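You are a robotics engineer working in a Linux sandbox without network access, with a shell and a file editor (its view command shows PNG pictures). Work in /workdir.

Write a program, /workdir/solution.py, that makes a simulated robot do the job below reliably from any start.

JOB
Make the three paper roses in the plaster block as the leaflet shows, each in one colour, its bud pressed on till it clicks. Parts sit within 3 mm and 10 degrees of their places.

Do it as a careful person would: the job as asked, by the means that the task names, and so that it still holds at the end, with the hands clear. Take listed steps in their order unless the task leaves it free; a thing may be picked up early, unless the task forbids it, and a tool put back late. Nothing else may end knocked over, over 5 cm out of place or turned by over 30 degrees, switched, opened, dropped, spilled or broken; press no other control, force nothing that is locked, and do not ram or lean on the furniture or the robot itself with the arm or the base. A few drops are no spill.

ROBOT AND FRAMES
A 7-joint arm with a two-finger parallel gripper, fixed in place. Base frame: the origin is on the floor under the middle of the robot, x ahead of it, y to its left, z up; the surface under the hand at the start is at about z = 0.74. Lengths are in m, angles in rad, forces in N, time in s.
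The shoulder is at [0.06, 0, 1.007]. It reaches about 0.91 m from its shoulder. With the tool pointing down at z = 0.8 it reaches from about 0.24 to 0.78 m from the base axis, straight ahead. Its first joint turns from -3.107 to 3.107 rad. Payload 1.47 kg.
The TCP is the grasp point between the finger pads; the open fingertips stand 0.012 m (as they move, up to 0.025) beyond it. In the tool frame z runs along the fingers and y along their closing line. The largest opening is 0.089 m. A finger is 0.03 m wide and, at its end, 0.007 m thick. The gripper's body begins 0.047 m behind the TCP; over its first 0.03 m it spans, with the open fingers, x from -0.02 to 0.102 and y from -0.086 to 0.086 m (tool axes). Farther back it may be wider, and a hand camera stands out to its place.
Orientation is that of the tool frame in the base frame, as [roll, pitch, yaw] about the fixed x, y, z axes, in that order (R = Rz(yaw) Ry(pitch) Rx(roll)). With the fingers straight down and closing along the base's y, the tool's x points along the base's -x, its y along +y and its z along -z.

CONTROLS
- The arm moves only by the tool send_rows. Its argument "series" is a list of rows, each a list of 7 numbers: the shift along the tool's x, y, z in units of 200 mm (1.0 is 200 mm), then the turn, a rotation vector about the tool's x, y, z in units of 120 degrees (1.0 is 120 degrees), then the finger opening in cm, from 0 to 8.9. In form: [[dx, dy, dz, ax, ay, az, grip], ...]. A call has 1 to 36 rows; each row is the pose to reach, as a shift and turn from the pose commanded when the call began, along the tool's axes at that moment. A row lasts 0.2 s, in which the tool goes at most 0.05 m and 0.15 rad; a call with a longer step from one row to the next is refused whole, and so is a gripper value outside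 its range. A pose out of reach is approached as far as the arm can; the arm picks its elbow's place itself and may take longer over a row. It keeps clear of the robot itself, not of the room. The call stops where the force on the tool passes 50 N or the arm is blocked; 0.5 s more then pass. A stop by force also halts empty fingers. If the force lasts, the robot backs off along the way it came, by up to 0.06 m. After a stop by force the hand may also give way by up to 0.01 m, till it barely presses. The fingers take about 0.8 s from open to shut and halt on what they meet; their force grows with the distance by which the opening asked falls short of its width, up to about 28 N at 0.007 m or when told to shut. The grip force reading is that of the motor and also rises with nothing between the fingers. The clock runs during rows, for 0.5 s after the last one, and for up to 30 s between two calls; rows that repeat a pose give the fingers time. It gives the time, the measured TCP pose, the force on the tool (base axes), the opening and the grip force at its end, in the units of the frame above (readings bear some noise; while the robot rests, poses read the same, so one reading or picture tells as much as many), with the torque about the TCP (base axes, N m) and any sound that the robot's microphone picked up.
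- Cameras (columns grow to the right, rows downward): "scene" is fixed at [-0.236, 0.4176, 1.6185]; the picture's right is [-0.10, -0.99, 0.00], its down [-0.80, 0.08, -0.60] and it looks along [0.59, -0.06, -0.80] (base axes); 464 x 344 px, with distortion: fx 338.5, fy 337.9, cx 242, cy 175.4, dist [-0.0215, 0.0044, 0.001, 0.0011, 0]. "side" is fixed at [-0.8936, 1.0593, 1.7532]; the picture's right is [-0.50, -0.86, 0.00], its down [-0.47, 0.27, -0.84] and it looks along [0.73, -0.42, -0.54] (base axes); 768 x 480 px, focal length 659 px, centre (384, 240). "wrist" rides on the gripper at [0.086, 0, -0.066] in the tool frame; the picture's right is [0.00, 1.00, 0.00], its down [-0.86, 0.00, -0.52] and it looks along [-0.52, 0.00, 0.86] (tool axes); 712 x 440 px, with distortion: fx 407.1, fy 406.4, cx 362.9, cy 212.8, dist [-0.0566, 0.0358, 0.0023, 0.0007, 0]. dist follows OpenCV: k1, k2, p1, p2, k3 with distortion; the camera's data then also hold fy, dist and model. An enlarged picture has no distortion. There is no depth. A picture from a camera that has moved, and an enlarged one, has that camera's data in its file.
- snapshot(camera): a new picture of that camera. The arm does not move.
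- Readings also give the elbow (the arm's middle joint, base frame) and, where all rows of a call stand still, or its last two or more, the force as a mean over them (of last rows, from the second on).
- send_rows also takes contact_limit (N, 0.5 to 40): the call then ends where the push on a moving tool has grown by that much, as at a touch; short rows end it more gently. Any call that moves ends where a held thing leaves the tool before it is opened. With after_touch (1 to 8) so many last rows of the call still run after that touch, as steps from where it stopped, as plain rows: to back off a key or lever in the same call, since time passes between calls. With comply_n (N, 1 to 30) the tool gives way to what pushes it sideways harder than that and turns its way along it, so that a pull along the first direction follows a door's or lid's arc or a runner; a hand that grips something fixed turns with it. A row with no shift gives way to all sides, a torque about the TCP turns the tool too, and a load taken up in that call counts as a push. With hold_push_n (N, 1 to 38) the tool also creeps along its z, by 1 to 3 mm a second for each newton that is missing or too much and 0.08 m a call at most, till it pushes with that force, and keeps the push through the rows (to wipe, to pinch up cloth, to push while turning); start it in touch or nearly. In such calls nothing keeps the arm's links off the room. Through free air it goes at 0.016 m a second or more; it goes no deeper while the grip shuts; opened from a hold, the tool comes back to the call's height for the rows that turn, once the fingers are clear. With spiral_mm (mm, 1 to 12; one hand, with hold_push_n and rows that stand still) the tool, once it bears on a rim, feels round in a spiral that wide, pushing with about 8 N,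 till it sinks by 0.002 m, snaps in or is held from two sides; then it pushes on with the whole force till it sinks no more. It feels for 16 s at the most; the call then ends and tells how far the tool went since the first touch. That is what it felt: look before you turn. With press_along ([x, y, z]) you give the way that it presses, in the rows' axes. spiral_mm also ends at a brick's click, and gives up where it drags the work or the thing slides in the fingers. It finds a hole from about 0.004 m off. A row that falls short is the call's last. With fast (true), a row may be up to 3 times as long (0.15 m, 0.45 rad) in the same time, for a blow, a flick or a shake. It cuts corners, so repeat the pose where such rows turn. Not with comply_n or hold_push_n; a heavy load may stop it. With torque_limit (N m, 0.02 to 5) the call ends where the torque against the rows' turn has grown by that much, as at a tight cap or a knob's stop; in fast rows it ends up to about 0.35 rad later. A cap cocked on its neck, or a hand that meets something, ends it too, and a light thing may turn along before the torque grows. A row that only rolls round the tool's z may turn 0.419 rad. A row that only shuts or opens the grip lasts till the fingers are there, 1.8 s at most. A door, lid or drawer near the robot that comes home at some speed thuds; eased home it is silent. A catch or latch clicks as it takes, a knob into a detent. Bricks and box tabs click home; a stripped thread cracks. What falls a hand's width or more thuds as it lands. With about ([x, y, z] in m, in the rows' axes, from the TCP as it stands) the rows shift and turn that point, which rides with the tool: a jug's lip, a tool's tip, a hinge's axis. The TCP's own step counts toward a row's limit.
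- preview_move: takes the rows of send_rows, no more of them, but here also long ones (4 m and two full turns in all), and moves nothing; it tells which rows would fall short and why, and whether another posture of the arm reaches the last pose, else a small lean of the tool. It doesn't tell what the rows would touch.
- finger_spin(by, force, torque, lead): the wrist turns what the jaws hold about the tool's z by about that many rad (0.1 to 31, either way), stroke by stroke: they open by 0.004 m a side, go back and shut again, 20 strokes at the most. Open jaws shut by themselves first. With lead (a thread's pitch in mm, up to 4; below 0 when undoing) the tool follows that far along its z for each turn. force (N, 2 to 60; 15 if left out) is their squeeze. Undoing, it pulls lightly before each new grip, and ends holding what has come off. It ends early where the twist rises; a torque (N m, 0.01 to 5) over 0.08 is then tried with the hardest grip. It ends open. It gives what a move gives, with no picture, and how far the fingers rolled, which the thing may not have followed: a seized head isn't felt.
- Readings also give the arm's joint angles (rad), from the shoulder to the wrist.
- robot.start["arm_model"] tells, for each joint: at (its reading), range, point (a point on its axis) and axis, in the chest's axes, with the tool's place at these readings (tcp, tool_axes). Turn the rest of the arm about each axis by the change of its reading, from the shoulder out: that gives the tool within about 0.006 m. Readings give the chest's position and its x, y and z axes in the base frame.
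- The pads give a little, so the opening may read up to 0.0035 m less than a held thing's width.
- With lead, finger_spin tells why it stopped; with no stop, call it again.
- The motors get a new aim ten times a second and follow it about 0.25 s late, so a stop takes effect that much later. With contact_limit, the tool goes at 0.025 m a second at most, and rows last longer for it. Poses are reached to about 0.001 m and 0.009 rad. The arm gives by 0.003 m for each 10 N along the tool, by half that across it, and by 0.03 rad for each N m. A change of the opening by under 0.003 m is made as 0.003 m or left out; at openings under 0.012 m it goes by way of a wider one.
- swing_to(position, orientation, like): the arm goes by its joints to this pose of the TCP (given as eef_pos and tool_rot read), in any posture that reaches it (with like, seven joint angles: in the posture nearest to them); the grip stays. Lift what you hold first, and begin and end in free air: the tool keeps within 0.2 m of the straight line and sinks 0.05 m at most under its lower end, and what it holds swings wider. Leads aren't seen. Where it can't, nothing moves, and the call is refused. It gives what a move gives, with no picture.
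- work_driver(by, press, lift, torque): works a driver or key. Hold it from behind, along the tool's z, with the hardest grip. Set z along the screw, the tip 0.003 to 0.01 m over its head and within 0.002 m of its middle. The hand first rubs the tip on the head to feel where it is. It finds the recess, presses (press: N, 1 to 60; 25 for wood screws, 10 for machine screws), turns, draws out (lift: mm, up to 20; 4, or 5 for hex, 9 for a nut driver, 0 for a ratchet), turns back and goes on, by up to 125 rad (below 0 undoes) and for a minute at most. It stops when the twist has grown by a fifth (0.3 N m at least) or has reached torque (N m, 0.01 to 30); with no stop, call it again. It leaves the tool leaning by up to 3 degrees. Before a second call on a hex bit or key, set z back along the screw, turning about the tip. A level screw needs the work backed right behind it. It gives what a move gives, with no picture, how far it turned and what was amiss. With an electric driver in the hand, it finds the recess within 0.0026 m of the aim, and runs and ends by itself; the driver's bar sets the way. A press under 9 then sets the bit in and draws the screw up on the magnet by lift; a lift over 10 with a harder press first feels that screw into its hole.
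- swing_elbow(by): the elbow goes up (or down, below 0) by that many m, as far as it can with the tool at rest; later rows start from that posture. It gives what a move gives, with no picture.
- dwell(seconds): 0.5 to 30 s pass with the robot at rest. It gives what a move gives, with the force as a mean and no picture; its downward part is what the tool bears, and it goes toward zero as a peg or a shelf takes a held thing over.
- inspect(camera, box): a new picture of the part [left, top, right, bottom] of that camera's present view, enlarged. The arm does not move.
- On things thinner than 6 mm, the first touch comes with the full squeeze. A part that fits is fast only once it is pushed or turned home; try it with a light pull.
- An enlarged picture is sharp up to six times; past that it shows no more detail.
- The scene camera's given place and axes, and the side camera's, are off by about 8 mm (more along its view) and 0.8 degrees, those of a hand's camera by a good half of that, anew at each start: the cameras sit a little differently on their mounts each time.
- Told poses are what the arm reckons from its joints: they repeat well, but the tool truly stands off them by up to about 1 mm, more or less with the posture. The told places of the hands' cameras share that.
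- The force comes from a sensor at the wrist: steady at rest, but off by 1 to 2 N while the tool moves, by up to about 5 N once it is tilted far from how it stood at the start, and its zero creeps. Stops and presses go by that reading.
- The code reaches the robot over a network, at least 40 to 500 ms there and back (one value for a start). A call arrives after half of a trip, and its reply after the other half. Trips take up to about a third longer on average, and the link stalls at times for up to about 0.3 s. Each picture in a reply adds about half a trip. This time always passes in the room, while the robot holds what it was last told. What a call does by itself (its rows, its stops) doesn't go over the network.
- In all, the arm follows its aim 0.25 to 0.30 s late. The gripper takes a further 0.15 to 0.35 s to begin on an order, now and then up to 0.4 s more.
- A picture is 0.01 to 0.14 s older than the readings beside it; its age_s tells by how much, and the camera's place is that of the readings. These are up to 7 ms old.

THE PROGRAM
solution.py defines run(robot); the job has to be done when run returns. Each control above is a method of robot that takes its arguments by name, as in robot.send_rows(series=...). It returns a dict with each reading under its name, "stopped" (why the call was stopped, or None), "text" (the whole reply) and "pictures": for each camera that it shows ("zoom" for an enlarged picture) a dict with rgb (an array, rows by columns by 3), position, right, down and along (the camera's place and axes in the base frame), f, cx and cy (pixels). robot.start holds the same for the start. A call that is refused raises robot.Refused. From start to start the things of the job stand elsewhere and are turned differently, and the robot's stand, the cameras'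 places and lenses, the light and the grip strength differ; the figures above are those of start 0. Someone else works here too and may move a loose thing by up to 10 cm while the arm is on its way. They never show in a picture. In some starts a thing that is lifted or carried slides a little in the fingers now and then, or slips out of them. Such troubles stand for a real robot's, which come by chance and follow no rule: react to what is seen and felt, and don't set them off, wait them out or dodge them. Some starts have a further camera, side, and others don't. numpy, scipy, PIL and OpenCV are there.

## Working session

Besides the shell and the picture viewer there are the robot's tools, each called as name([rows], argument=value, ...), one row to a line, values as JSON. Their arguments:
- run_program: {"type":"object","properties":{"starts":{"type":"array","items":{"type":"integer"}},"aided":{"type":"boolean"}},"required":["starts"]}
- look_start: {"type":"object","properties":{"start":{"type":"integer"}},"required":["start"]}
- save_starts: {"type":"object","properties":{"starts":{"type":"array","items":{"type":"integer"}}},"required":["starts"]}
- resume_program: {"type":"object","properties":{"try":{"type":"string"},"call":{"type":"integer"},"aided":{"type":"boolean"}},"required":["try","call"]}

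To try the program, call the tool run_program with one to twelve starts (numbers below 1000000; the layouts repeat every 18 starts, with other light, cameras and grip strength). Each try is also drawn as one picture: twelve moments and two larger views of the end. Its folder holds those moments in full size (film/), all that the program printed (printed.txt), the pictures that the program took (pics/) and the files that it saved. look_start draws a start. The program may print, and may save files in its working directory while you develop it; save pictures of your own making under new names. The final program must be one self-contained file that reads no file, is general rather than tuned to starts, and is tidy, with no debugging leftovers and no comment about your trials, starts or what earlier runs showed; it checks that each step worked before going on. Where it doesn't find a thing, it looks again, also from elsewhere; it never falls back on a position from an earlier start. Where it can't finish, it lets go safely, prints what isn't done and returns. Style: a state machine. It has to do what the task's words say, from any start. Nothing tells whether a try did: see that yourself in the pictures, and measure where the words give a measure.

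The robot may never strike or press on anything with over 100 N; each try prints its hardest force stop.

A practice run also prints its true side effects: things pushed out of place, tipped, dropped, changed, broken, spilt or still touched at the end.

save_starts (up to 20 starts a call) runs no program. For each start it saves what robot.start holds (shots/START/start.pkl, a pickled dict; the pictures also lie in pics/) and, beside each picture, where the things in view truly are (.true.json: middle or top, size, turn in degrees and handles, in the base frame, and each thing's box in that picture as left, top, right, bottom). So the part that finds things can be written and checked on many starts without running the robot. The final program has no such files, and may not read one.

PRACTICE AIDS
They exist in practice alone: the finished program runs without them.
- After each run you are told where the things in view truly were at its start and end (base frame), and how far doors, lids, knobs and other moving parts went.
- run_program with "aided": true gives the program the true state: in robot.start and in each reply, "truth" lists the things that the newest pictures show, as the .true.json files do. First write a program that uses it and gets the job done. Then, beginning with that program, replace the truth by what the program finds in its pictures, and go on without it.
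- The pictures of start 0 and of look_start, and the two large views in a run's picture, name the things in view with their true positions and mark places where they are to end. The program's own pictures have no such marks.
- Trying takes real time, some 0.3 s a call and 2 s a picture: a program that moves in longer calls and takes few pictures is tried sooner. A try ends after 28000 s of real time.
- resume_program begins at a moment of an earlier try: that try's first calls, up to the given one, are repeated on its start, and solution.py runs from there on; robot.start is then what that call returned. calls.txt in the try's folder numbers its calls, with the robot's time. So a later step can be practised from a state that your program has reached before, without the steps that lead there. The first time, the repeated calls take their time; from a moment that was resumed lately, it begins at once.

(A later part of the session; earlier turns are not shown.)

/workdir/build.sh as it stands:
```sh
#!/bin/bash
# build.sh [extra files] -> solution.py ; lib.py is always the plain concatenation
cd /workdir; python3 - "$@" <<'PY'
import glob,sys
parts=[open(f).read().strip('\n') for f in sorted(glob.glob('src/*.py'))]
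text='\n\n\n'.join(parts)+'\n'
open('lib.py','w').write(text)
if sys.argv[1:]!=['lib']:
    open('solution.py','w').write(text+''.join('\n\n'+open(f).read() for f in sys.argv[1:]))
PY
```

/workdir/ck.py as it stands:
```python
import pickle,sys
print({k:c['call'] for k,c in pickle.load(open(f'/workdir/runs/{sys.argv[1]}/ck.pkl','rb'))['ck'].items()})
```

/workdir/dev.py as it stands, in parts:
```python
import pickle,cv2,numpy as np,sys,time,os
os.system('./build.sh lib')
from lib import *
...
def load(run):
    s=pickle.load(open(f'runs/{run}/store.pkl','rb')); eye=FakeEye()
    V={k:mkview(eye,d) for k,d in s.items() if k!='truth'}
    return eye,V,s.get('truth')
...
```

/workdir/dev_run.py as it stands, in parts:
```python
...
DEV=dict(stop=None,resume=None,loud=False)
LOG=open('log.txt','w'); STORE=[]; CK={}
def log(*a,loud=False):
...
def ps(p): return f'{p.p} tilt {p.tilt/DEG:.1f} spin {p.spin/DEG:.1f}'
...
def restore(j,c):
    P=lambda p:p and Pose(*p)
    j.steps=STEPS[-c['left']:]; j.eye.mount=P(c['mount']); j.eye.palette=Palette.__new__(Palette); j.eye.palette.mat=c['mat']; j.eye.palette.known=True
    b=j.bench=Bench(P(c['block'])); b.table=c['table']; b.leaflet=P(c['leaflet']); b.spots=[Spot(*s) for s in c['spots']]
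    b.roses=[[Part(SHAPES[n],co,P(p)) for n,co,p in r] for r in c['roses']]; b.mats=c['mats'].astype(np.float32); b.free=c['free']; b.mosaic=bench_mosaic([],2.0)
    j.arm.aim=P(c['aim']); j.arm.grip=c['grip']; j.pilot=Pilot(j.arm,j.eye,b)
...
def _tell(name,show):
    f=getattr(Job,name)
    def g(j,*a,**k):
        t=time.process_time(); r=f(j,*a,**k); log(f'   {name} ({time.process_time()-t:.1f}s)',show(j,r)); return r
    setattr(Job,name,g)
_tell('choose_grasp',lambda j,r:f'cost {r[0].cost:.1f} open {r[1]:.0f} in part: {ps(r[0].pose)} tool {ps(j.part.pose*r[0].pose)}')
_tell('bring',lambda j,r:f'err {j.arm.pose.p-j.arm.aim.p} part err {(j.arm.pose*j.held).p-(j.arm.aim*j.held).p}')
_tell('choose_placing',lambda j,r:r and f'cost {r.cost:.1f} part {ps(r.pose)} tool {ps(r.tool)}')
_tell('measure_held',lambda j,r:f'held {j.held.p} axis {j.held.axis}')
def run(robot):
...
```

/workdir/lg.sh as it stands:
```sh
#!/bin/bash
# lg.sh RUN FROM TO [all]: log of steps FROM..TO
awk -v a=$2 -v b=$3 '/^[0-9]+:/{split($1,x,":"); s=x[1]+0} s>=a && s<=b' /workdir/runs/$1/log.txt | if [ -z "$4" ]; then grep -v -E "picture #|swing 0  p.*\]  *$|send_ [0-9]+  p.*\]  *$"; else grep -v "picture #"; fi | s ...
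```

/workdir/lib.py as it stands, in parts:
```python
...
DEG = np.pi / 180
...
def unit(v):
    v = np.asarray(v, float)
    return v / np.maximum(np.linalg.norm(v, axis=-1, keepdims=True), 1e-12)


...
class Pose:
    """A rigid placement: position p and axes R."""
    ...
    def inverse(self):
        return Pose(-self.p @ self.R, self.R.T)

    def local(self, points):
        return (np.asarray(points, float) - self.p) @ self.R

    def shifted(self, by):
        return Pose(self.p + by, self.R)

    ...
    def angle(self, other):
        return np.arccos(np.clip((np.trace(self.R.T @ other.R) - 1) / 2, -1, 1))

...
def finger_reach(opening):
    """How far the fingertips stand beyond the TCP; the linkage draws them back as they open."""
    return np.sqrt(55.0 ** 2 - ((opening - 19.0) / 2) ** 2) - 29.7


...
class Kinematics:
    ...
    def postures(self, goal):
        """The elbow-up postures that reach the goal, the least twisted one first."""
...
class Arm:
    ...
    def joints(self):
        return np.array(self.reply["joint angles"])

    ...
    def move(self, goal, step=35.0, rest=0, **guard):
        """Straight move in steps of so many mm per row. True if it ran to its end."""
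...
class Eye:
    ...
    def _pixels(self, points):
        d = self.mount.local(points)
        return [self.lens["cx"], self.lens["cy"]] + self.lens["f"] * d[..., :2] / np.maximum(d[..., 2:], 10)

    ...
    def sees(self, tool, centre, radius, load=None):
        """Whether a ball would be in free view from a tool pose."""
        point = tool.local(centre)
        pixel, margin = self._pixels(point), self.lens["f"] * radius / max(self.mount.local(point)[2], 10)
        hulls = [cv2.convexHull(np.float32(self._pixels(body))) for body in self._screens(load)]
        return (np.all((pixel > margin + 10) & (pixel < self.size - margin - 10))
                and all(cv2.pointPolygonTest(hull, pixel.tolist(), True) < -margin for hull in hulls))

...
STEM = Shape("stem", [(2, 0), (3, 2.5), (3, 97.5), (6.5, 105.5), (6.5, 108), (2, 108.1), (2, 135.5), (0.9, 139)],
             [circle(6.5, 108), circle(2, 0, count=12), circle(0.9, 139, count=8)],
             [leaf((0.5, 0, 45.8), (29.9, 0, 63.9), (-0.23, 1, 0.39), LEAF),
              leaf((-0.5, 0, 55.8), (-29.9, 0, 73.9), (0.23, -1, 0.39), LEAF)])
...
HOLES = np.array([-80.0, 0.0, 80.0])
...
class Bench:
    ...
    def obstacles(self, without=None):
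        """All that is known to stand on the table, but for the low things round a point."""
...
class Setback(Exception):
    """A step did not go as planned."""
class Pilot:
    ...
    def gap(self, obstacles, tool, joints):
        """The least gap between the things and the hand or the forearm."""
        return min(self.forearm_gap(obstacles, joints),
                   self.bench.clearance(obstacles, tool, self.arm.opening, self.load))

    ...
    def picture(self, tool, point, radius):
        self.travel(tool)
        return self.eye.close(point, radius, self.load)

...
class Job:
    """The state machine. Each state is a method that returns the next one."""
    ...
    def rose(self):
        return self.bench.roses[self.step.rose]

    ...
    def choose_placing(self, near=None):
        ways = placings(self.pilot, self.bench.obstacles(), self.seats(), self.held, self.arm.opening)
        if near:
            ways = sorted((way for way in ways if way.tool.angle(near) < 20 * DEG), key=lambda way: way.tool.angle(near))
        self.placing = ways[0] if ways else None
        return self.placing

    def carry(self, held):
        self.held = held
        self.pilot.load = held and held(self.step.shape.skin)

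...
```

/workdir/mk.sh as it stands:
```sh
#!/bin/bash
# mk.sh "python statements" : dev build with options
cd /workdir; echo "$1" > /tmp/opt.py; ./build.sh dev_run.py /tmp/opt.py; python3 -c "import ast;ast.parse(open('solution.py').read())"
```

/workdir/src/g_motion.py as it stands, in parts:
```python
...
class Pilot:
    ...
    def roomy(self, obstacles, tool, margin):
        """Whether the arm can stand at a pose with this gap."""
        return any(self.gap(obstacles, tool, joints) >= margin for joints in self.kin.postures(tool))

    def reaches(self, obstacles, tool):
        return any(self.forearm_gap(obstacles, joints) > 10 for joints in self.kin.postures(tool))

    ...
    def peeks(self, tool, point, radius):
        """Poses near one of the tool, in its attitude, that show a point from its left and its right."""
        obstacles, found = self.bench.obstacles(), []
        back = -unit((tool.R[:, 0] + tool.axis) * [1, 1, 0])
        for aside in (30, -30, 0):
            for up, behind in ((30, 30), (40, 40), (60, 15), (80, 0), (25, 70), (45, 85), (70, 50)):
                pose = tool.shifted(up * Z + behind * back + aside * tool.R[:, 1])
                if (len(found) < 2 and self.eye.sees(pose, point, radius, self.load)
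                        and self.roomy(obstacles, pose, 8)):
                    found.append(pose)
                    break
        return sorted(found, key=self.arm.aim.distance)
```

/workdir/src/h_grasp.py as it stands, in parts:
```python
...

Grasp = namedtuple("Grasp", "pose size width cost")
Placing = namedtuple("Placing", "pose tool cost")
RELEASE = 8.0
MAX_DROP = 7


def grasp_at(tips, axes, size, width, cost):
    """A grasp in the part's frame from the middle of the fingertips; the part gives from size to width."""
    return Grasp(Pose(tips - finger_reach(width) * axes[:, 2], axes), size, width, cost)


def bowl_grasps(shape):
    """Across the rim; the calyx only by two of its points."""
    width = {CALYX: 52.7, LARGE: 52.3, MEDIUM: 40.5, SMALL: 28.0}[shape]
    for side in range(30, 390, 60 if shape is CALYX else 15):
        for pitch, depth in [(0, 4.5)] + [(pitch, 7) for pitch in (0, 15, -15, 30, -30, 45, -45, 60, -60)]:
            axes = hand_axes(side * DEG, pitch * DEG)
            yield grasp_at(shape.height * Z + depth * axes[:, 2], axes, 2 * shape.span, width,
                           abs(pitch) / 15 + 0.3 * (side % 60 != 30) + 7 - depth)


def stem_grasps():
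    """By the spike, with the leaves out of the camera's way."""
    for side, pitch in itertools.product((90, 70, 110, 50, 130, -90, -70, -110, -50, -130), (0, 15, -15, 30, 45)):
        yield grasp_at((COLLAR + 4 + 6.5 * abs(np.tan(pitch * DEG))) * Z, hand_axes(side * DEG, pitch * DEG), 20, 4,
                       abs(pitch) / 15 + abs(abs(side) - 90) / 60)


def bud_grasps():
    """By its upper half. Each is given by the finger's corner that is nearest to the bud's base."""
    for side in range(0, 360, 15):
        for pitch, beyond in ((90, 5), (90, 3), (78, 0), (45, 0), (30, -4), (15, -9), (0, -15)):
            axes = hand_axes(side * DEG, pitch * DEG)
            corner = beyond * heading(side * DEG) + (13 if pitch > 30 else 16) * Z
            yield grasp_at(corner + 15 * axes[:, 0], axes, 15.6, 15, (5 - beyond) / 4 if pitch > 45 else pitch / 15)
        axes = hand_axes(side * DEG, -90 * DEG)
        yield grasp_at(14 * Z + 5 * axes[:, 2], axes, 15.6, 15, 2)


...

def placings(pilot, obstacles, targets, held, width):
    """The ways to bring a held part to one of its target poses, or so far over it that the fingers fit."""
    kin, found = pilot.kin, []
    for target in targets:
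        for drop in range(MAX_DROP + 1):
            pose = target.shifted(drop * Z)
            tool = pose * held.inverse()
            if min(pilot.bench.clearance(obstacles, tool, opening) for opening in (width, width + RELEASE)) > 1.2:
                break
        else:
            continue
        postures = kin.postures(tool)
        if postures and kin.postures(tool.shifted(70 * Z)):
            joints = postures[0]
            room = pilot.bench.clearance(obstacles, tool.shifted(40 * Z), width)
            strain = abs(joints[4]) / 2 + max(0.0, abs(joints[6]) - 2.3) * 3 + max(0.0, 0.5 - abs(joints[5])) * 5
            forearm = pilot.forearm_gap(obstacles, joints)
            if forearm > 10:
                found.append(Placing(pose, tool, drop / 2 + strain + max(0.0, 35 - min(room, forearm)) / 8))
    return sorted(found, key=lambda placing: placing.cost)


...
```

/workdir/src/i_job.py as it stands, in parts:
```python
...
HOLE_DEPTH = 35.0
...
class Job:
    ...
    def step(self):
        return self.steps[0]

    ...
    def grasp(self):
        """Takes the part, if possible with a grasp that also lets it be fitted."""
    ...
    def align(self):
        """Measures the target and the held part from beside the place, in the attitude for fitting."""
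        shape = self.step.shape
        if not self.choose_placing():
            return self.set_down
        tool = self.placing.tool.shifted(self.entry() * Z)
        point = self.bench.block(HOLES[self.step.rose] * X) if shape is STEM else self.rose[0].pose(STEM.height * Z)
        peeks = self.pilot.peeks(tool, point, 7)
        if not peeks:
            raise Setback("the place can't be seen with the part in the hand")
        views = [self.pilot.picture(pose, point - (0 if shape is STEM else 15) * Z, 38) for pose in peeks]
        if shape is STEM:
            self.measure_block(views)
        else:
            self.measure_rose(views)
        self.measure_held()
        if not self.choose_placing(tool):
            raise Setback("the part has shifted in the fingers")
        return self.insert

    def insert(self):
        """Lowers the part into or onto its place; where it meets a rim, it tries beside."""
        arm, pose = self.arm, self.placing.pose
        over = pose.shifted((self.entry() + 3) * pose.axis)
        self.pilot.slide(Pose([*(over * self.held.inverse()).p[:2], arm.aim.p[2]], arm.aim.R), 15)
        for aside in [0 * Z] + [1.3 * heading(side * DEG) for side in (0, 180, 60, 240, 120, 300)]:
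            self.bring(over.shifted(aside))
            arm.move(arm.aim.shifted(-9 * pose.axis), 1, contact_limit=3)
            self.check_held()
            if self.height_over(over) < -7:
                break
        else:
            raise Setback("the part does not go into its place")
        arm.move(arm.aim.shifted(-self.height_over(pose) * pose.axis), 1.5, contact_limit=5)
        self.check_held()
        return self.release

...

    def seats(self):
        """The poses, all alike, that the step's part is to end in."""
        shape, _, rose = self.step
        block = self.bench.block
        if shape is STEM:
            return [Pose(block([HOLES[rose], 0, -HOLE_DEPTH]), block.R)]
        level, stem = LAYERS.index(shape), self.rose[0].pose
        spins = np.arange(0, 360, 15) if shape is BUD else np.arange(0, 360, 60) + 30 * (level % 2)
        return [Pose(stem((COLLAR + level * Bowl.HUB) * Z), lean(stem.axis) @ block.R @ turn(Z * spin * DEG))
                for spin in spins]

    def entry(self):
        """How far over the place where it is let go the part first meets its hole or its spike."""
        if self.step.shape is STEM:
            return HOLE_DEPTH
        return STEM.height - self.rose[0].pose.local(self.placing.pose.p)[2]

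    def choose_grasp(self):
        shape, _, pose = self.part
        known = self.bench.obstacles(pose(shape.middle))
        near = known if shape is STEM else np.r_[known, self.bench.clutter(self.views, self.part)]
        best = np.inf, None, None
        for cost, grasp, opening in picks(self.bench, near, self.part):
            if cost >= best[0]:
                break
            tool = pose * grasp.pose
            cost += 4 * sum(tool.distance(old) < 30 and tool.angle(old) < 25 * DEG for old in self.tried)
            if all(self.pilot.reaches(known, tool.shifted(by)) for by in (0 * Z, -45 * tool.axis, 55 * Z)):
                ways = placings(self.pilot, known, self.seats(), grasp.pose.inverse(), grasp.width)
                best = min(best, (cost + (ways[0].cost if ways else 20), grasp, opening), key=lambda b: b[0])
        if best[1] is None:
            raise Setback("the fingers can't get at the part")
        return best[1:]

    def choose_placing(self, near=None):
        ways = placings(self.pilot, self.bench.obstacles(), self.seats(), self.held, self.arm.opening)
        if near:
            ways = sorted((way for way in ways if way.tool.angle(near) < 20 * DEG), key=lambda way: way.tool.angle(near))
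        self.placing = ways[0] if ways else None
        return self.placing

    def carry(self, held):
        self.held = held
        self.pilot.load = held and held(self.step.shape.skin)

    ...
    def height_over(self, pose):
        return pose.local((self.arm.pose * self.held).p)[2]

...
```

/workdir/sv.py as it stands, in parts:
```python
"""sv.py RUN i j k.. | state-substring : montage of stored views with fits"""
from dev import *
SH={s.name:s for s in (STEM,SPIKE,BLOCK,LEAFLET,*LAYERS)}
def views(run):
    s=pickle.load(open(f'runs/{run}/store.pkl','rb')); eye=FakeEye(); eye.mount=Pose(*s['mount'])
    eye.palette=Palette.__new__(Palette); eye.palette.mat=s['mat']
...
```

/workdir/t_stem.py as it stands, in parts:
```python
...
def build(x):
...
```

```bash
cd /workdir && ./lg.sh 013_start7 12 15 | cut -c1-170; python3 sv.py 013_start7 14: 15:
```

```text
12:locate small ring 0 call 495 t 0 real 0
 recognise small ring #[0, 1] sup 0.83 det 0.74 n 309 [134.17 395.5 742.54] tilt 43.0 spin -28.9 
12:grasp small ring 0 call 504 t 683 real 15
 choose_grasp (4.1s) cost 1.3 open 42 in part: [ 1.21 4.53 37.9 ] tilt 165.0 spin -105.0 tool [118.87 379.09 773.44] tilt 152.0 spin -131.7
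 fit small ring #[2] sup 0.84 det 0.60 n 159 [133.42 394.69 743.04] tilt 42.9 spin -28.7 moved [-0.77 -0.77 0.51] 0.3deg
 513 send_ 10 {'contact_limit': 4} p [118.5 378.6 774.3] w 42.9 F [-1.4 1.2 0.4] 
 fit small ring #[3] sup 0.89 det 0.00 n 92 [133.73 393.68 797.75] tilt 43.6 spin -30.1 moved [ 0.26 -0.66 -0.1 ] 1.7deg
 measure_held (0.0s) held [ 4.54 0.95 37.81] axis [-0.27 -0.03 -0.96]
12:align small ring 0 call 517 t 707 real 48
 choose_placing (0.2s) None
12:set_down small ring 0 call 517 t 707 real 48
 fit small ring #[4] sup 0.88 det 0.00 n 94 [586.71 91.74 784.63] tilt 0.5 spin -45.4 moved [-0.03 -0.04 -0.2 ] 0.3deg
 measure_held (0.0s) held [ 4.51 1.05 38.02] axis [-0.27 -0.04 -0.96]
 524 send_ 14 {'contact_limit': 2.5} p [591.4 95.1 782.6] w 27.5 F [-0.4 -0.7 0.4] STOP 14 
12:locate small ring 0 call 527 t 727 real 77
 recognise small ring #[5, 6] sup 0.87 det 0.92 n 284 [587.44 93.36 743.71] tilt 0.5 spin 14.3 
12:grasp small ring 0 call 531 t 731 real 83
 choose_grasp (10.5s) cost 0.0 open 42 in part: [ 0. 0. 38.52] tilt 180.0 spin -30.0 tool [587.39 93.03 782.22] tilt 179.5 spin -63.7
 fit small ring #[7] sup 0.89 det 0.91 n 172 [586.79 92.11 743.9 ] tilt 0.9 spin 14.3 moved [-0.48 -1.11 0.19] 1.2deg
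 536 send_ 10 {'contact_limit': 4} p [587.5 91.8 781.8] w 42.9 F [-0.6 -0.3 0. ] 
 fit small ring #[8] sup 0.87 det 0.80 n 131 [587.57 91.17 799.29] tilt 0.8 spin 14.4 moved [ 0.19 -1.15 0.09] 0.7deg
 measure_held (0.0s) held [-1.47 0.56 38.09] axis [ 0.02 -0.01 -1. ]
12:align small ring 0 call 540 t 754 real 117
 choose_placing (0.1s) cost 2.5 part [290.13 396.8 882.86] tilt 0.1 spin -6.9 tool [290.53 397.14 920.98] tilt 178.4 spin -112.0
 fit medium ring #[9, 10] sup 0.89 det 0.79 n 272 [290.4 397.13 872.96] tilt 0.1 spin 23.4 moved [-0.28 0.34 -0.19] 0.3deg
 fit spike #[9, 10] sup 0.91 det 0.00 n 80 [290.38 397.22 754.76] tilt 0.1 spin 23.3 moved [ 0.39 -0.05 0.09] 0.0deg
 fit small ring #[11] sup 0.88 det 0.88 n 130 [250.78 412.76 923.44] tilt 0.1 spin -6.9 moved [-0.19 -0.03 -0.24] 0.2deg
 measure_held (0.0s) held [-1.76 0.59 38.32] axis [ 0.03 -0.01 -1. ]
 choose_placing (0.1s) cost 2.0 part [290.27 397.05 881.76] tilt 0.1 spin -6.9 tool [290.83 397.48 920.12] tilt 178.3 spin -114.3
12:insert small ring 0 call 547 t 760 real 130
 bring (0.0s) err [ 0.18 -0.06 0.18] part err [ 0.11 -0.1 0.18]
 550 send_ 10 {'contact_limit': 3} p [291. 397.5 926. ] w 27.5 F [-0.9 -0.4 0. ] 
 551 send_ 4 {'contact_limit': 5} p [290.8 396.8 919.8] w 27.5 F [-0.8 -0.1 0. ] 
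12:release small ring 0 call 551 t 768 real 143
12:verify small ring 0 call 554 t 772 real 147
 fit small ring #[12, 13] sup 0.87 det 0.80 n 326 [289.52 395.52 876.79] tilt 0.6 spin 53.5 moved [-0.66 -1.59 -0.96] 0.7deg
13:locate small ring 1 call 558 t 775 real 152
 recognise small ring #[14, 15] sup 0.88 det 0.93 n 284 [586.12 369.74 745.9 ] tilt 0.8 spin -37.1 
13:grasp small ring 1 call 564 t 783 real 160
 choose_grasp (13.3s) cost 0.3 open 42 in part: [ 0. 0. 38.52] tilt 180.0 spin -60.0 tool [586.36 369.27 784.42] tilt 179.2 spin 30.8
 fit small ring #[16] sup 0.88 det 0.91 n 175 [585.88 369.74 745.14] tilt 1.1 spin -37.6 moved [-0.11 0.09 -0.76] 1.1deg
 572 send_ 11 {'contact_limit': 4} p [586. 369.4 783.9] w 42.9 F [-0.8 -0.3 -0.1] 
 fit small ring #[17] sup 0.84 det 0.89 n 120 [585.59 369.19 798.96] tilt 1.0 spin -37.1 moved [-1.04 -0.78 -1.08] 1.3deg
 measure_held (0.0s) held [-1.22 0.9 39.63] axis [ 0.02 -0.03 -1. ]
13:align small ring 1 call 576 t 814 real 204
 choose_placing (0.1s) cost 1.0 part [364.58 428.97 880.09] tilt 0.1 spin -6.9 tool [364.98 429.21 919.75] tilt 178.1 spin -19.2
 fit medium ring #[18, 19] sup 0.91 det 0.82 n 272 [364.24 428.51 872.94] tilt 0.2 spin 23.0 moved [-0.27 -0.33 -0.08] 0.1deg
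 fit spike #[18, 19] sup 0.90 det 0.00 n 84 [364.36 428.6 754.81] tilt 0.1 spin 23.5 moved [-0.07 -0.22 -0.2 ] 0.0deg
 fit small ring #[20] sup 0.89 det 0.88 n 120 [323.3 422.76 924.79] tilt 0.3 spin -6.7 moved [0.06 0.15 0.15] 0.3deg
 measure_held (0.0s) held [-1.12 0.91 39.48] axis [ 0.02 -0.03 -1. ]
 choose_placing (0.1s) cost 1.5 part [364.26 428.43 880.81] tilt 0.1 spin -6.9 tool [364.69 428.52 920.32] tilt 177.9 spin -14.2
13:insert small ring 1 call 583 t 821 real 218
 bring (0.0s) err [ 0.33 -0.19 0.18] part err [ 0.43 -0.23 0.18]
 590 send_ 9 {'contact_limit': 3} p [365.3 428.3 927.2] w 27.3 F [-0.9 -0.3 0.1] 
 591 send_ 5 {'contact_limit': 5} p [365.2 428. 920.4] w 27.3 F [-1. -0.4 0. ] 
13:release small ring 1 call 591 t 832 real 240
13:verify small ring 1 call 594 t 837 real 249
 fit small ring #[21, 22] sup 0.87 det 0.80 n 330 [365.37 426.11 877.6 ] tilt 1.2 spin 52.7 moved [ 1.28 -2.43 -0.22] 1.2deg
14:locate small ring 2 call 598 t 840 real 254
 recognise small ring #[23, 24] sup 0.91 det 0.93 n 284 [645.29 80.39 745.69] tilt 0.6 spin -32.3 
14:grasp small ring 2 call 603 t 845 real 261
 choose_grasp (11.6s) cost 0.0 open 42 in part: [ 0. 0. 38.52] tilt 180.0 spin -30.0 tool [645.28 80.01 784.21] tilt 179.4 spin -2.8
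 fit small ring #[25] sup 0.87 det 0.90 n 172 [645.25 79.94 745.04] tilt 1.0 spin -32.8 moved [ 0.1 -0.46 -0.65] 1.0deg
 608 send_ 10 {'contact_limit': 4} p [646.1 79. 783. ] w 42.9 F [-0.4 -0.8 -0.2] 
 fit small ring #[26] sup 0.76 det 0.88 n 136 [643.57 79.26 799.34] tilt 1.0 spin -32.6 moved [-0.86 -0.93 -0.8 ] 0.3deg
 measure_held (0.0s) held [-1.78 0.44 38.96] axis [ 0.02 -0.01 -1. ]
14:align small ring 2 call 612 t 869 real 299
 choose_placing (0.2s) cost 2.0 part [437.07 460. 881.51] tilt 0.1 spin -6.9 tool [438.04 460.61 920.49] tilt 179.0 spin -111.9
 fit medium ring #[27, 28] sup 0.91 det 0.84 n 272 [437.84 459.67 873.03] tilt 0.1 spin 22.3 moved [ 0.41 -0.07 0.08] 0.3deg
 fit spike #[27, 28] sup 0.87 det 0.00 n 81 [437.62 459.84 754.67] tilt 0.1 spin 22.9 moved [-0.04 -0.2 0.08] 0.0deg
 fit small ring #[29] sup 0.78 det 0.89 n 135 [397.52 475.74 923.17] tilt 0.1 spin -6.7 moved [-0.26 -0.09 -0.34] 0.0deg
 measure_held (0.0s) held [-2.09 0.5 39.29] axis [ 0.02 -0.01 -1. ]
 choose_placing (0.1s) cost 2.0 part [437.4 459.71 881.67] tilt 0.1 spin -6.9 tool [438.61 460.39 920.99] tilt 178.8 spin -103.9
14:insert small ring 2 call 619 t 876 real 315
 bring (0.0s) err [ 0.32 0.43 -0.19] part err [ 0.25 0.37 -0.19]
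 622 send_ 9 {'contact_limit': 3} p [438.9 460.3 927.1] w 28.1 F [-0.9 -0.5 -0.2] 
 623 send_ 5 {'contact_limit': 5} p [439.2 460.7 920.9] w 28.1 F [-0.5 -0.3 0.2] 
14:release small ring 2 call 623 t 884 real 328
14:verify small ring 2 call 626 t 889 real 334
 fit small ring #[30, 31] sup 0.90 det 0.88 n 322 [438.97 460.91 877.65] tilt 1.7 spin 53.5 moved [ 1.85 1.36 -0.02] 1.8deg
15:locate bud 0 call 630 t 891 real 340
 recognise bud #[32, 33] sup 0.74 det 0.00 n 155 [634.91 20.77 753.3 ] tilt 89.0 spin -26.2 
15:grasp bud 0 call 635 t 896 real 347
 choose_grasp (3.7s) cost 0.5 open 28 in part: [22.26 -0. 28. ] tilt 90.0 spin -0.0 tool [654.83 39.91 776.03] tilt 179.0 spin -136.1
 fit bud #[34] sup 0.71 det 0.00 n 92 [635.83 20.87 753.97] tilt 89.7 spin -136.8 moved [ 1.02 -0.02 0.49] 1.0deg
 640 send_ 10 {'contact_limit': 4} p [656.1 40. 776.4] w 27.3 F [-1. -0.5 0. ] 
 fit bud #[35] sup 0.71 det 0.00 n 62 [636.52 20.2 809.73] tilt 91.6 spin -137.5 moved [ 0.2 -0.59 0.01] 2.0deg
 measure_held (0.0s) held [-28.53 0.12 21.35] axis [1. 0.02 0.05]
15:align bud 0 call 644 t 913 real 368
 choose_placing (0.8s) cost 2.1 part [290.27 397.05 885.76] tilt 0.1 spin 113.1 tool [282.11 418.17 913.27] tilt 87.4 spin 111.8
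SETBACK 15:align bud call 644: the place can't be seen with the part in the hand
15:give_up bud 0 call 644 t 913 real 369
END left 3 calls 644 pictures 36 t 913 real 369 cpu 49
```

View /workdir/v/a.png

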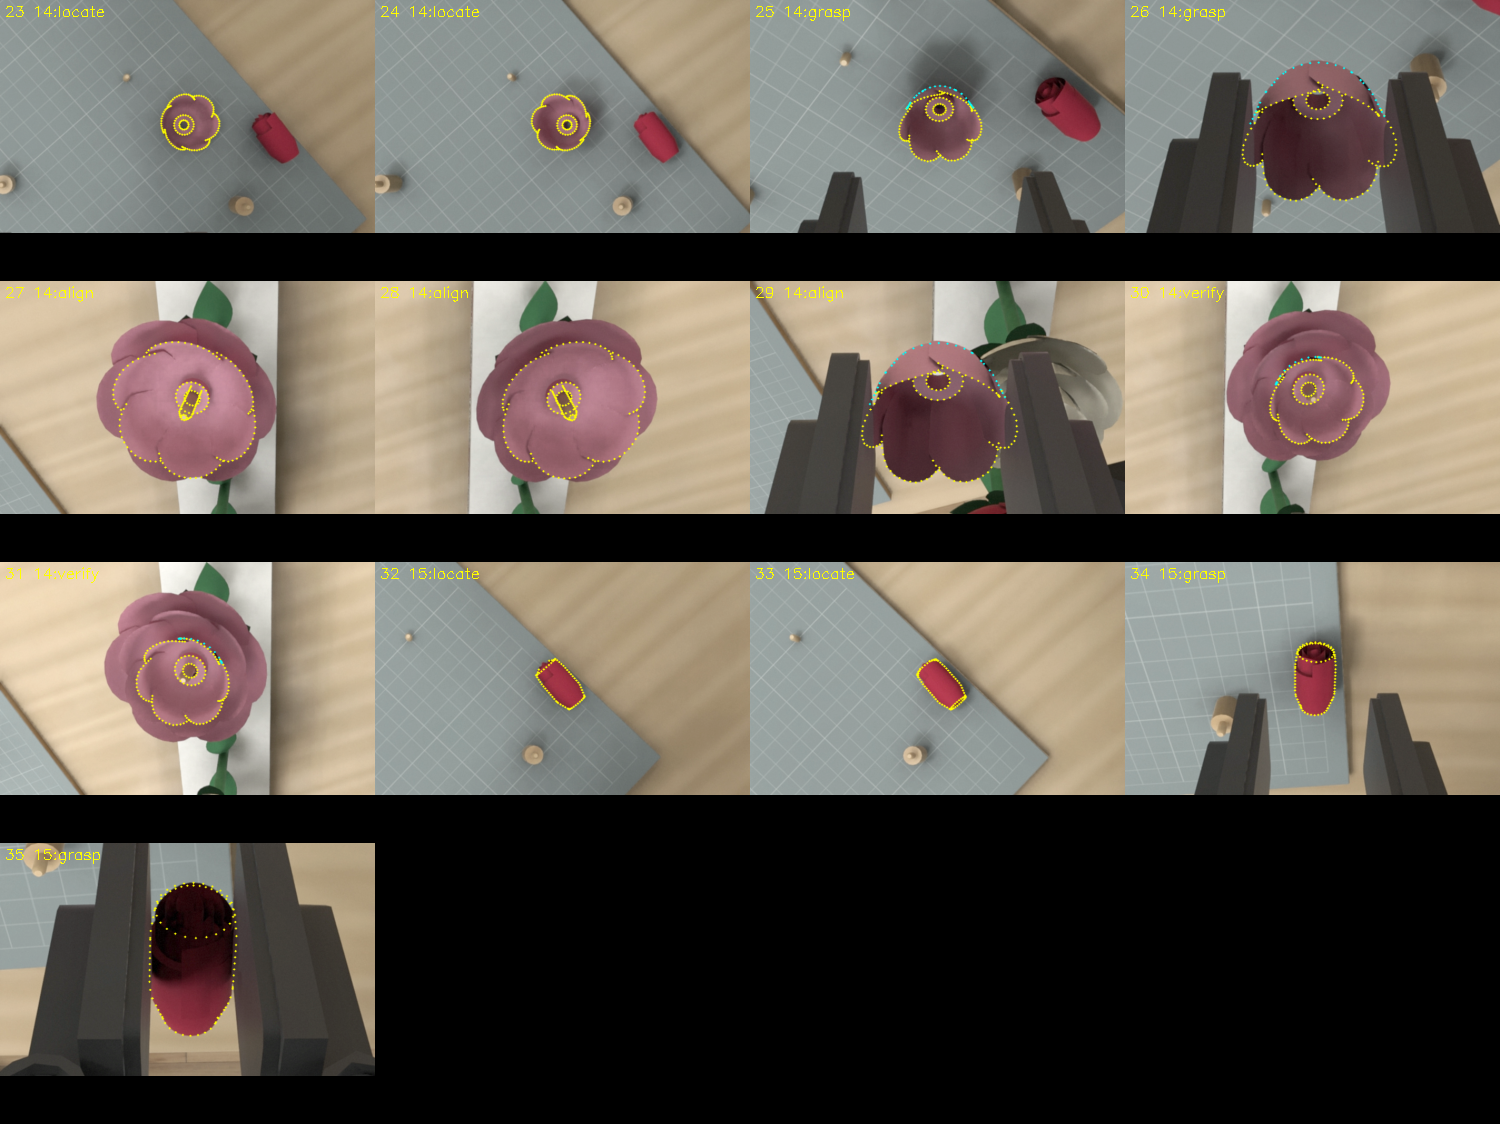

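```bash
cd /workdir
python3 - <<'EOF'
p='src/g_motion.py'; s=open(p).read()
old=s[s.index("        for aside in (30, -30, 0):"):]
s=s.replace(old,'''        for side in (1, -1, 0):
            for aside, up, behind in ((30, 30, 30), (30, 40, 40), (30, 60, 15), (30, 80, 0), (45, 10, 60),
                                      (35, 5, 90), (50, 30, 60), (30, 15, 115), (50, 60, 60)):
                pose = tool.shifted(up * Z + behind * back + side * aside * tool.R[:, 1])
                if (len(found) < 2 and self.eye.sees(pose, point, radius, self.load)
                        and self.roomy(obstacles, pose, 8)):
                    found.append(pose)
                    break
        return sorted(found, key=self.arm.aim.distance)
''')
open(p,'w').write(s)

p='src/h_grasp.py'; s=open(p).read()
s=s.replace('"pose size width cost")','"pose size width cost family")')
s=s.replace('''def grasp_at(tips, axes, size, width, cost):
    """A grasp in the part's frame from the middle of the fingertips; the part gives from size to width."""
    return Grasp(Pose(tips - finger_reach(width) * axes[:, 2], axes), size, width, cost)''','''def grasp_at(tips, axes, size, width, cost, *family):
    """A grasp in the part's frame, from the middle of the fingertips.

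    The part gives from its size to the width. Grasps of one family differ only by the part's symmetry.
    """
    return Grasp(Pose(tips - finger_reach(width) * axes[:, 2], axes), size, width, cost, family)''')
s=s.replace("+ 7 - depth)","+ 7 - depth, side % 60, pitch, depth)")
s=s.replace("abs(abs(side) - 90) / 60)","abs(abs(side) - 90) / 60, side, pitch)")
s=s.replace("if pitch > 45 else pitch / 15)","if pitch > 45 else pitch / 15,\n                           pitch, beyond)")
s=s.replace("for opening in (width, width + RELEASE)) > 1.2:","for opening in (width, width + RELEASE)) > 2:")
s=s.replace("MAX_DROP = 7","MAX_DROP = 8")
open(p,'w').write(s)

p='src/i_job.py'; s=open(p).read()
s=s.replace('''        best = np.inf, None, None
''','''        best, fitting = (np.inf, None, None), {}
''')
s=s.replace('''            if all(self.pilot.reaches(known, tool.shifted(by)) for by in (0 * Z, -45 * tool.axis, 55 * Z)):
                ways = placings(self.pilot, known, self.seats(), grasp.pose.inverse(), grasp.width)
                best = min(best, (cost + (ways[0].cost if ways else 20), grasp, opening), key=lambda b: b[0])
''','''            if cost + fitting.get(grasp.family, 0) < best[0] and all(
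                    self.pilot.reaches(known, tool.shifted(by)) for by in (0 * Z, -45 * tool.axis, 55 * Z)):
                if grasp.family not in fitting:
                    ways = placings(self.pilot, known, self.seats(), grasp.pose.inverse(), grasp.width)
                    fitting[grasp.family] = ways[0].cost if ways else 12
                best = min(best, (cost + fitting[grasp.family], grasp, opening), key=lambda entry: entry[0])
''')
s=s.replace('''        arm.move(arm.aim.shifted(-self.height_over(pose) * pose.axis), 1.5, contact_limit=5)
''','''        seat = Pose([*self.hole()[:2], pose.p[2]], pose.R)
        arm.move(seat * self.held.inverse(), 1.5, contact_limit=5)
''')
s=s.replace('''self.bench.block(HOLES[self.step.rose] * X) if shape''','''self.hole() if shape''')
s=s.replace('''    def seats(self):''','''    def hole(self):
        return self.bench.block(HOLES[self.step.rose] * X)

    def seats(self):''')
s=s.replace('''        shape, _, rose = self.step
        block = self.bench.block
        if shape is STEM:
            return [Pose(block([HOLES[rose], 0, -HOLE_DEPTH]), block.R)]''','''        shape, block = self.step.shape, self.bench.block
        if shape is STEM:
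            return [Pose(self.hole() - HOLE_DEPTH * Z, block.R)]''')
open(p,'w').write(s)
EOF
python3 ck.py 013_start7; ./mk.sh "DEV['resume']=('013_start7',15); TRIES=0"
```

```text
{12: 495, 13: 558, 14: 598, 15: 630}
```

resume_program(try="013_start7", call=630, aided=true)

```text
start 7: the program ran to its end; ended at 911 s after 14 calls; force stops 0; side effects: roses bud0 is still touched; picture: runs/014_start7/film.png
truly, at the start (base frame, m): plaster block middle [0.365, 0.428, 0.765], turned -157.0 degrees; rose stem middle [0.143, 0.729, 0.815], turned -44.0 degrees; green calyx middle [0.142, 0.598, 0.763], turned -44.0 degrees; red large petal ring middle [0.218, 0.516, 0.758], turned 133.0 degrees; red medium petal ring middle [0.579, 0.166, 0.757], turned -61.0 degrees; red small petal ring middle [0.13, 0.39, 0.752], turned -80.0 degrees; rose stem middle [0.273, 0.604, 0.815], turned -44.0 degrees; green calyx middle [0.141, 0.467, 0.763], turned -44.0 degrees; cream large petal ring middle [0.208, 0.666, 0.767], turned -44.0 degrees; cream medium petal ring middle [0.448, 0.127, 0.756], turned 171.0 degrees; cream small petal ring middle [0.587, 0.369, 0.756], turned 143.0 degrees; rose stem middle [0.595, 0.304, 0.815], turned -41.0 degrees; green calyx middle [0.731, 0.186, 0.763], turned -41.0 degrees; pink large petal ring middle [0.532, 0.232, 0.767], turned -41.0 degrees; pink medium petal ring middle [0.153, 0.807, 0.753], turned 141.0 degrees; pink small petal ring middle [0.646, 0.079, 0.756], turned -33.0 degrees
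truly, at the end (base frame, m): plaster block middle [0.365, 0.428, 0.765], turned -157.0 degrees; rose stem middle [0.439, 0.46, 0.825], turned 23.0 degrees; green calyx middle [0.29, 0.397, 0.868], turned 83.0 degrees; red large petal ring middle [0.291, 0.397, 0.877], turned 53.0 degrees; red medium petal ring middle [0.291, 0.397, 0.883], turned -96.0 degrees; red small petal ring middle [0.291, 0.397, 0.888], turned -127.0 degrees; rose stem middle [0.365, 0.427, 0.825], turned 23.0 degrees; green calyx middle [0.365, 0.426, 0.868], turned 144.0 degrees; cream large petal ring middle [0.366, 0.426, 0.877], turned -68.0 degrees; cream medium petal ring middle [0.366, 0.426, 0.883], turned -97.0 degrees; cream small petal ring middle [0.366, 0.426, 0.888], turned 173.0 degrees; rose stem middle [0.291, 0.397, 0.824], turned 23.0 degrees; green calyx middle [0.439, 0.461, 0.868], turned 83.0 degrees; pink large petal ring middle [0.439, 0.461, 0.877], turned -67.0 degrees; pink medium petal ring middle [0.44, 0.461, 0.883], turned 23.0 degrees; pink small petal ring middle [0.44, 0.461, 0.888], turned -7.0 degrees
SETBACK 15:align bud call 644: the place can't be seen with the part in the hand
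Not done: 3 parts are not fitted (the place can't be seen with the part in the hand).
END left 3 calls 644 pictures 4 t 911 real 25 cpu 3
```

```bash
cd /workdir && cat > off.py <<'EOF'
"""offline job from a checkpoint"""
import os,sys,pickle,numpy as np
os.chdir('/workdir'); os.system('./build.sh lib')
src=open('lib.py').read()+'\n'+open('dev_run.py').read().replace("open('log.txt','w')","open('/tmp/off_log.txt','w')")
exec(compile(src,'off_lib','exec'),globals())
class Still:
    class Refused(Exception): pass
    def __init__(s,start): s.start=start; s.n=0; s.clock=0
def offline(run,k,opening=None):
    saved=pickle.load(open(f'runs/{run}/ck.pkl','rb')); j=Job(Still(saved['start'])); restore(j,saved['ck'][k])
    if opening is not None: j.arm.reply=dict(j.arm.reply,grip_width=opening/1000)
    return j
EOF
cat > t_k.py <<'EOF'
from off import *
j=offline('014_start7',15,15.3)
j.carry(Pose([-28.5,0.1,21.4],np.column_stack([-Z,Y,X])))
j.choose_placing(); tool=j.placing.tool.shifted(j.entry()*Z); print(ps(tool),tool.R,j.arm.kin.postures(tool))
point=j.rose[0].pose(STEM.height*Z); ob=j.bench.obstacles()
back=-unit((tool.R[:,0]+tool.axis)*[1,1,0])
for side in (1,-1):
  for aside, up, behind in ((30, 30, 30), (30, 40, 40), (30, 60, 15), (30, 80, 0), (45, 10, 60),(35, 5, 90), (50, 30, 60), (30, 15, 115), (50, 60, 60)):
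    pose=tool.shifted(up*Z+behind*back+side*aside*tool.R[:,1]); qs=j.arm.kin.postures(pose)
    print(side,aside,up,behind,j.eye.sees(pose,point,7,j.pilot.load),j.eye._pixels(pose.local(point)),[round(j.pilot.gap(ob,pose,q)) for q in qs])
print([ (round(w.cost,1),w.tool.axis) for w in placings(j.pilot,ob,j.seats(),j.held,15.3)])
EOF
python3 t_k.py
```

```text
[281.95 416.74 922.28] tilt 90.1 spin 113.1 [[-0.   -0.92  0.39]
 [-0.   -0.39 -0.92]
 [ 1.   -0.   -0.  ]] [array([ 1.45,  1.17,  0.  ,  0.9 , -0.88,  2.43,  2.4 ])]
1 30 30 30 False [298.99 366.12] []
1 30 40 40 False [303.79 362.33] []
1 30 60 15 False [300.19 442.17] [45]
1 30 80 0 False [299.42 504.73] [45]
1 45 10 60 True [271.4  282.55] []
1 35 5 90 True [300.83 236.6 ] []
1 50 30 60 False [265.99 314.39] []
1 30 15 115 True [316.45 226.57] []
1 50 60 60 False [273.23 356.32] []
-1 30 30 30 False [441.51 365.69] []
-1 30 40 40 False [435.76 361.93] []
-1 30 60 15 False [440.63 441.74] []
-1 30 80 0 False [442.   504.29] []
-1 45 10 60 True [467.5  281.98] []
-1 35 5 90 True [436.52 236.22] []
-1 50 30 60 False [472.52 313.78] []
-1 30 15 115 True [419.69 226.27] []
-1 50 60 60 False [464.78 355.76] []
[(np.float64(2.7), array([ 0.39, -0.92, -0.  ])), (np.float64(3.0), array([ 0.62, -0.79, -0.  ])), (np.float64(3.2), array([ 0.8, -0.6, -0. ])), (np.float64(3.5), array([ 0.93, -0.37,  0.  ])), (np.float64(3.8), array([-0.62,  0.79,  0.  ])), (np.float64(3.8), array([ 0.99, -0.12,  0.  ])), (np.float64(4.0), array([-0.8,  0.6,  0. ])), (np.float64(4.1), array([-0.39,  0.92,  0.  ])), (np.float64(4.2), array([0.99, 0.14, 0.  ])), (np.float64(4.6), array([-0.14,  0.99,  0.  ])), (np.float64(4.6), array([0.92, 0.39, 0.  ]))]
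```

```bash
cd /workdir && python3 - <<'EOF'
p='src/h_grasp.py'; s=open(p).read()
s=s.replace('''            strain = abs(joints[4]) / 2 + max(0.0, abs(joints[6]) - 2.3) * 3 + max(0.0, 0.5 - abs(joints[5])) * 5
''','')
s=s.replace("drop / 2 + strain + max","drop / 2 + strain(joints) + max")
s=s.replace('''def placings(''','''def strain(joints):
    """A cost for postures near the ends of the joints' ranges or near a straight wrist."""
    excess = [1.3 - joints[3], joints[3] - 2.6, 0.5 - abs(joints[5]), joints[5] - 2.3, abs(joints[6]) - 2.3]
    return abs(joints[4]) / 2 + 4 * np.maximum(excess, 0).sum()


def placings(''')
open(p,'w').write(s)
p='src/i_job.py'; s=open(p).read()
old=s[s.index("        if not self.choose_placing():"):s.index("        views = [self.pilot.picture(pose, point - (0")]
s=s.replace(old,'''        point = self.hole() if shape is STEM else self.rose[0].pose(STEM.height * Z)
        for self.placing in self.placings():
            tool = self.placing.tool.shifted(self.entry() * Z)
            peeks = self.pilot.peeks(tool, point, 7)
            if len(peeks) == 2:
                break
        else:
            return self.set_down
''')
s=s.replace('''        if not self.choose_placing(tool):
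            raise Setback("the part has shifted in the fingers")
''','''        self.placing = min(self.placings(), key=lambda way: way.tool.angle(tool), default=None)
        if self.placing is None or self.placing.tool.angle(tool) > 20 * DEG:
            raise Setback("the part has shifted in the fingers")
''')
old=s[s.index("    def choose_placing("):s.index("    def carry(")]
s=s.replace(old,'''    def placings(self):
        return placings(self.pilot, self.bench.obstacles(), self.seats(), self.held, self.arm.opening)

''')
open(p,'w').write(s)
p='dev_run.py'; s=open(p).read()
old=s[s.index("_tell('choose_placing'"):s.index("_tell('measure_held'")]
s=s.replace(old,'')
s=s.replace("part err {(j.arm.pose*j.held).p-(j.arm.aim*j.held).p}')","part err {(j.arm.pose*j.held).p-(j.arm.aim*j.held).p} at {(j.arm.pose*j.held).p} seat {j.placing.pose.p} cost {j.placing.cost:.1f} x {j.arm.aim.R[:,0]} z {j.arm.aim.axis}')")
open(p,'w').write(s)
EOF
./mk.sh "DEV['resume']=('013_start7',15); TRIES=0"
```

```text
(no output)
```

resume_program(try="013_start7", call=630, aided=true)

```text
start 7: the program ran to its end; ended at 965 s after 40 calls; force stops 0; side effects: none; picture: runs/015_start7/film.png
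truly, at the start (base frame, m): plaster block middle [0.365, 0.428, 0.765], turned -157.0 degrees; rose stem middle [0.143, 0.729, 0.815], turned -44.0 degrees; green calyx middle [0.142, 0.598, 0.763], turned -44.0 degrees; red large petal ring middle [0.218, 0.516, 0.758], turned 133.0 degrees; red medium petal ring middle [0.579, 0.166, 0.757], turned -61.0 degrees; red small petal ring middle [0.13, 0.39, 0.752], turned -80.0 degrees; rose stem middle [0.273, 0.604, 0.815], turned -44.0 degrees; green calyx middle [0.141, 0.467, 0.763], turned -44.0 degrees; cream large petal ring middle [0.208, 0.666, 0.767], turned -44.0 degrees; cream medium petal ring middle [0.448, 0.127, 0.756], turned 171.0 degrees; cream small petal ring middle [0.587, 0.369, 0.756], turned 143.0 degrees; rose stem middle [0.595, 0.304, 0.815], turned -41.0 degrees; green calyx middle [0.731, 0.186, 0.763], turned -41.0 degrees; pink large petal ring middle [0.532, 0.232, 0.767], turned -41.0 degrees; pink medium petal ring middle [0.153, 0.807, 0.753], turned 141.0 degrees; pink small petal ring middle [0.646, 0.079, 0.756], turned -33.0 degrees
truly, at the end (base frame, m): plaster block middle [0.365, 0.428, 0.765], turned -157.0 degrees; rose stem middle [0.439, 0.46, 0.825], turned 23.0 degrees; green calyx middle [0.289, 0.393, 0.868], turned 84.0 degrees; red large petal ring middle [0.289, 0.393, 0.877], turned 53.0 degrees; red medium petal ring middle [0.289, 0.392, 0.883], turned -96.0 degrees; red small petal ring middle [0.289, 0.392, 0.888], turned -126.0 degrees; rose stem middle [0.365, 0.427, 0.825], turned 23.0 degrees; green calyx middle [0.365, 0.426, 0.868], turned 143.0 degrees; cream large petal ring middle [0.366, 0.426, 0.877], turned -68.0 degrees; cream medium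 petal ring middle [0.366, 0.426, 0.883], turned -97.0 degrees; cream small petal ring middle [0.366, 0.426, 0.888], turned 173.0 degrees; rose stem middle [0.29, 0.394, 0.824], turned 23.0 degrees; green calyx middle [0.439, 0.461, 0.868], turned 83.0 degrees; pink large petal ring middle [0.439, 0.461, 0.877], turned -67.0 degrees; pink medium petal ring middle [0.44, 0.461, 0.883], turned 23.0 degrees; pink small petal ring middle [0.44, 0.461, 0.888], turned -7.0 degrees
SETBACK 15:press bud call 670: the arm did not get there
Not done: 3 parts are not fitted (the arm did not get there).
END left 3 calls 670 pictures 7 t 965 real 139 cpu 5
```

```bash
cd /workdir && ./lg.sh 015_start7 15 15 all | cut -c1-190 | tail -42; python3 sv.py 015_start7 3 4 5 6
```

```text
 639 send_ 3 p [655.4 39.5 801.7] w 27.3 F [-0.9 -0.5 0. ] 
 640 send_ 10 {'contact_limit': 4} p [655.6 40.1 776.1] w 27.3 F [-1. -0.3 0. ] 
 641 send_ 3 p [655.6 40.1 777.3] w 15.7 F [-0.9 -0.3 0.5] 
 642 send_ 5 p [656.4 39.9 791.8] w 15.1 F [-0.8 -0.5 -0.2] 
 643 send_ 4 p [656.2 39.9 831.9] w 15.1 F [-0.7 -0.5 -0.2] 
 fit bud #[3] sup 0.70 det 0.00 n 61 [636.47 20.9 808.74] tilt 91.7 spin -137.1 moved [ 0.18 0.12 -0.39] 2.4deg
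 measure_held (0.0s) held [-27.82 0.19 22.64] axis [1. 0.01 0.05]
15:align bud 0 call 644 t 911 real 27
 645 send_ 5 p [655.5 40.1 971.4] w 15.1 F [-0.8 -0.4 0.1] 
 646 swing 0 p [556.4 219.3 926.2] w 15.1 F [ 0. -1.3 -0.1] 
 647 swing 0 p [433.4 352.7 951.4] w 15.1 F [ 0. -0.8 0.5] 
 648 swing 0 p [ 239. 462.2 1014.5] w 15.1 F [-0.6 0.4 1. ] 
 649 send_ 4 p [237.9 463.1 930.2] w 15.1 F [-0.6 0.5 0.9] 
 651 send_ 3 p [192.1 464.1 925.7] w 15.1 F [-0.6 0.4 1. ] 
 fit small ring #[4, 5] sup 0.80 det 0.25 n 193 [290.43 397.61 876.47] tilt 0.4 spin 53.8 moved [ 0.8 2.09 -0.32] 0.7deg
 fit spike #[4, 5] sup 0.90 det 0.00 n 38 [290.3 398.41 754.47] tilt 0.1 spin 23.3 moved [-1.06 -0.96 0.04] 0.0deg
 fit bud #[6] sup 0.75 det 0.00 n 61 [206.67 444.89 898.69] tilt 0.3 spin 128.0 moved [ 0.09 -0.13 -0.34] 0.3deg
 measure_held (0.0s) held [-28.14 0.19 22.78] axis [1. 0.02 0.05]
15:insert bud 0 call 653 t 924 real 50
 654 send_ 8 p [275.9 417.2 926.1] w 15.1 F [-0.8 0.5 1.1] 
 655 send_ 2 p [275.8 417.4 923.8] w 15.1 F [-0.7 0.6 1.1] 
 bring (0.0s) err [ 0.22 -0. 0.32] part err [ 0.25 -0.01 0.34] at [290.36 398.15 896.81] seat [290.12 398.17 887.47] cost 3.6 x [-0.02 0.05 1. ] z [ 0.62 -0.78 0.05]
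 656 send_ 10 {'contact_limit': 3} p [276. 417.5 914.9] w 15.1 F [-0.7 0.7 1.1] 
 657 send_ 1 {'contact_limit': 5} p [275.8 416.6 914.8] w 15.1 F [-0.6 0.7 1.2] 
15:release bud 0 call 657 t 932 real 65
 658 send_ 3 p [275.8 416.6 914.9] w 25.2 F [-0.6 0.7 1.3] 
 659 send_ 5 p [276.2 416.2 934.5] w 25.2 F [-0.8 0.5 0.9] 
 660 send_ 4 p [276.3 416.3 964.9] w 25.2 F [-0.9 0.4 1. ] 
15:press bud 0 call 660 t 936 real 71
 661 send_ 3 p [276.3 416.3 964.9] w 0.0 F [-0.8 0.5 1. ] 
 662 send_ 5 p [ 276. 416.2 1075.2] w 0.0 F [-0.7 0.5 1.2] 
 663 swing 0 p [ 307.6 369.5 1001.5] w 0.0 F [-0.2 -0.5 0.7] 
 664 swing 0 p [ 290.1 398. 1024.4] w 0.0 F [-1. -0.2 -0.4] 
 665 send_ 3 p [290.1 397.7 959.7] w 0.0 F [-1.1 -0.7 0.2] 
 666 send_ 27 {'contact_limit': 3} p [290.1 398.6 936.4] w 0.0 F [-0.8 -0.5 1.5] STOP 27 
 667 send_ 13 {'contact_limit': 12} p [291. 399.7 935.7] w 0.0 F [-0.8 -0.6 10.7] 
 668 send_ 17 {'contact_limit': 22} p [291.7 400.5 934.6] w 0.0 F [-0.5 -0.5 21.9] ['heard: snap']
 669 send_ 21 {'contact_limit': 33} p [292. 401.2 934.3] w 0.0 F [-0.3 -0.4 37.3] 
 670 send_ 6 p [286.3 391.4 953.5] w 0.0 F [-0.8 -0.6 0.2] 
SETBACK 15:press bud call 670: the arm did not get there
15:give_up bud 0 call 670 t 965 real 139
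END left 3 calls 670 pictures 7 t 965 real 139 cpu 5
```

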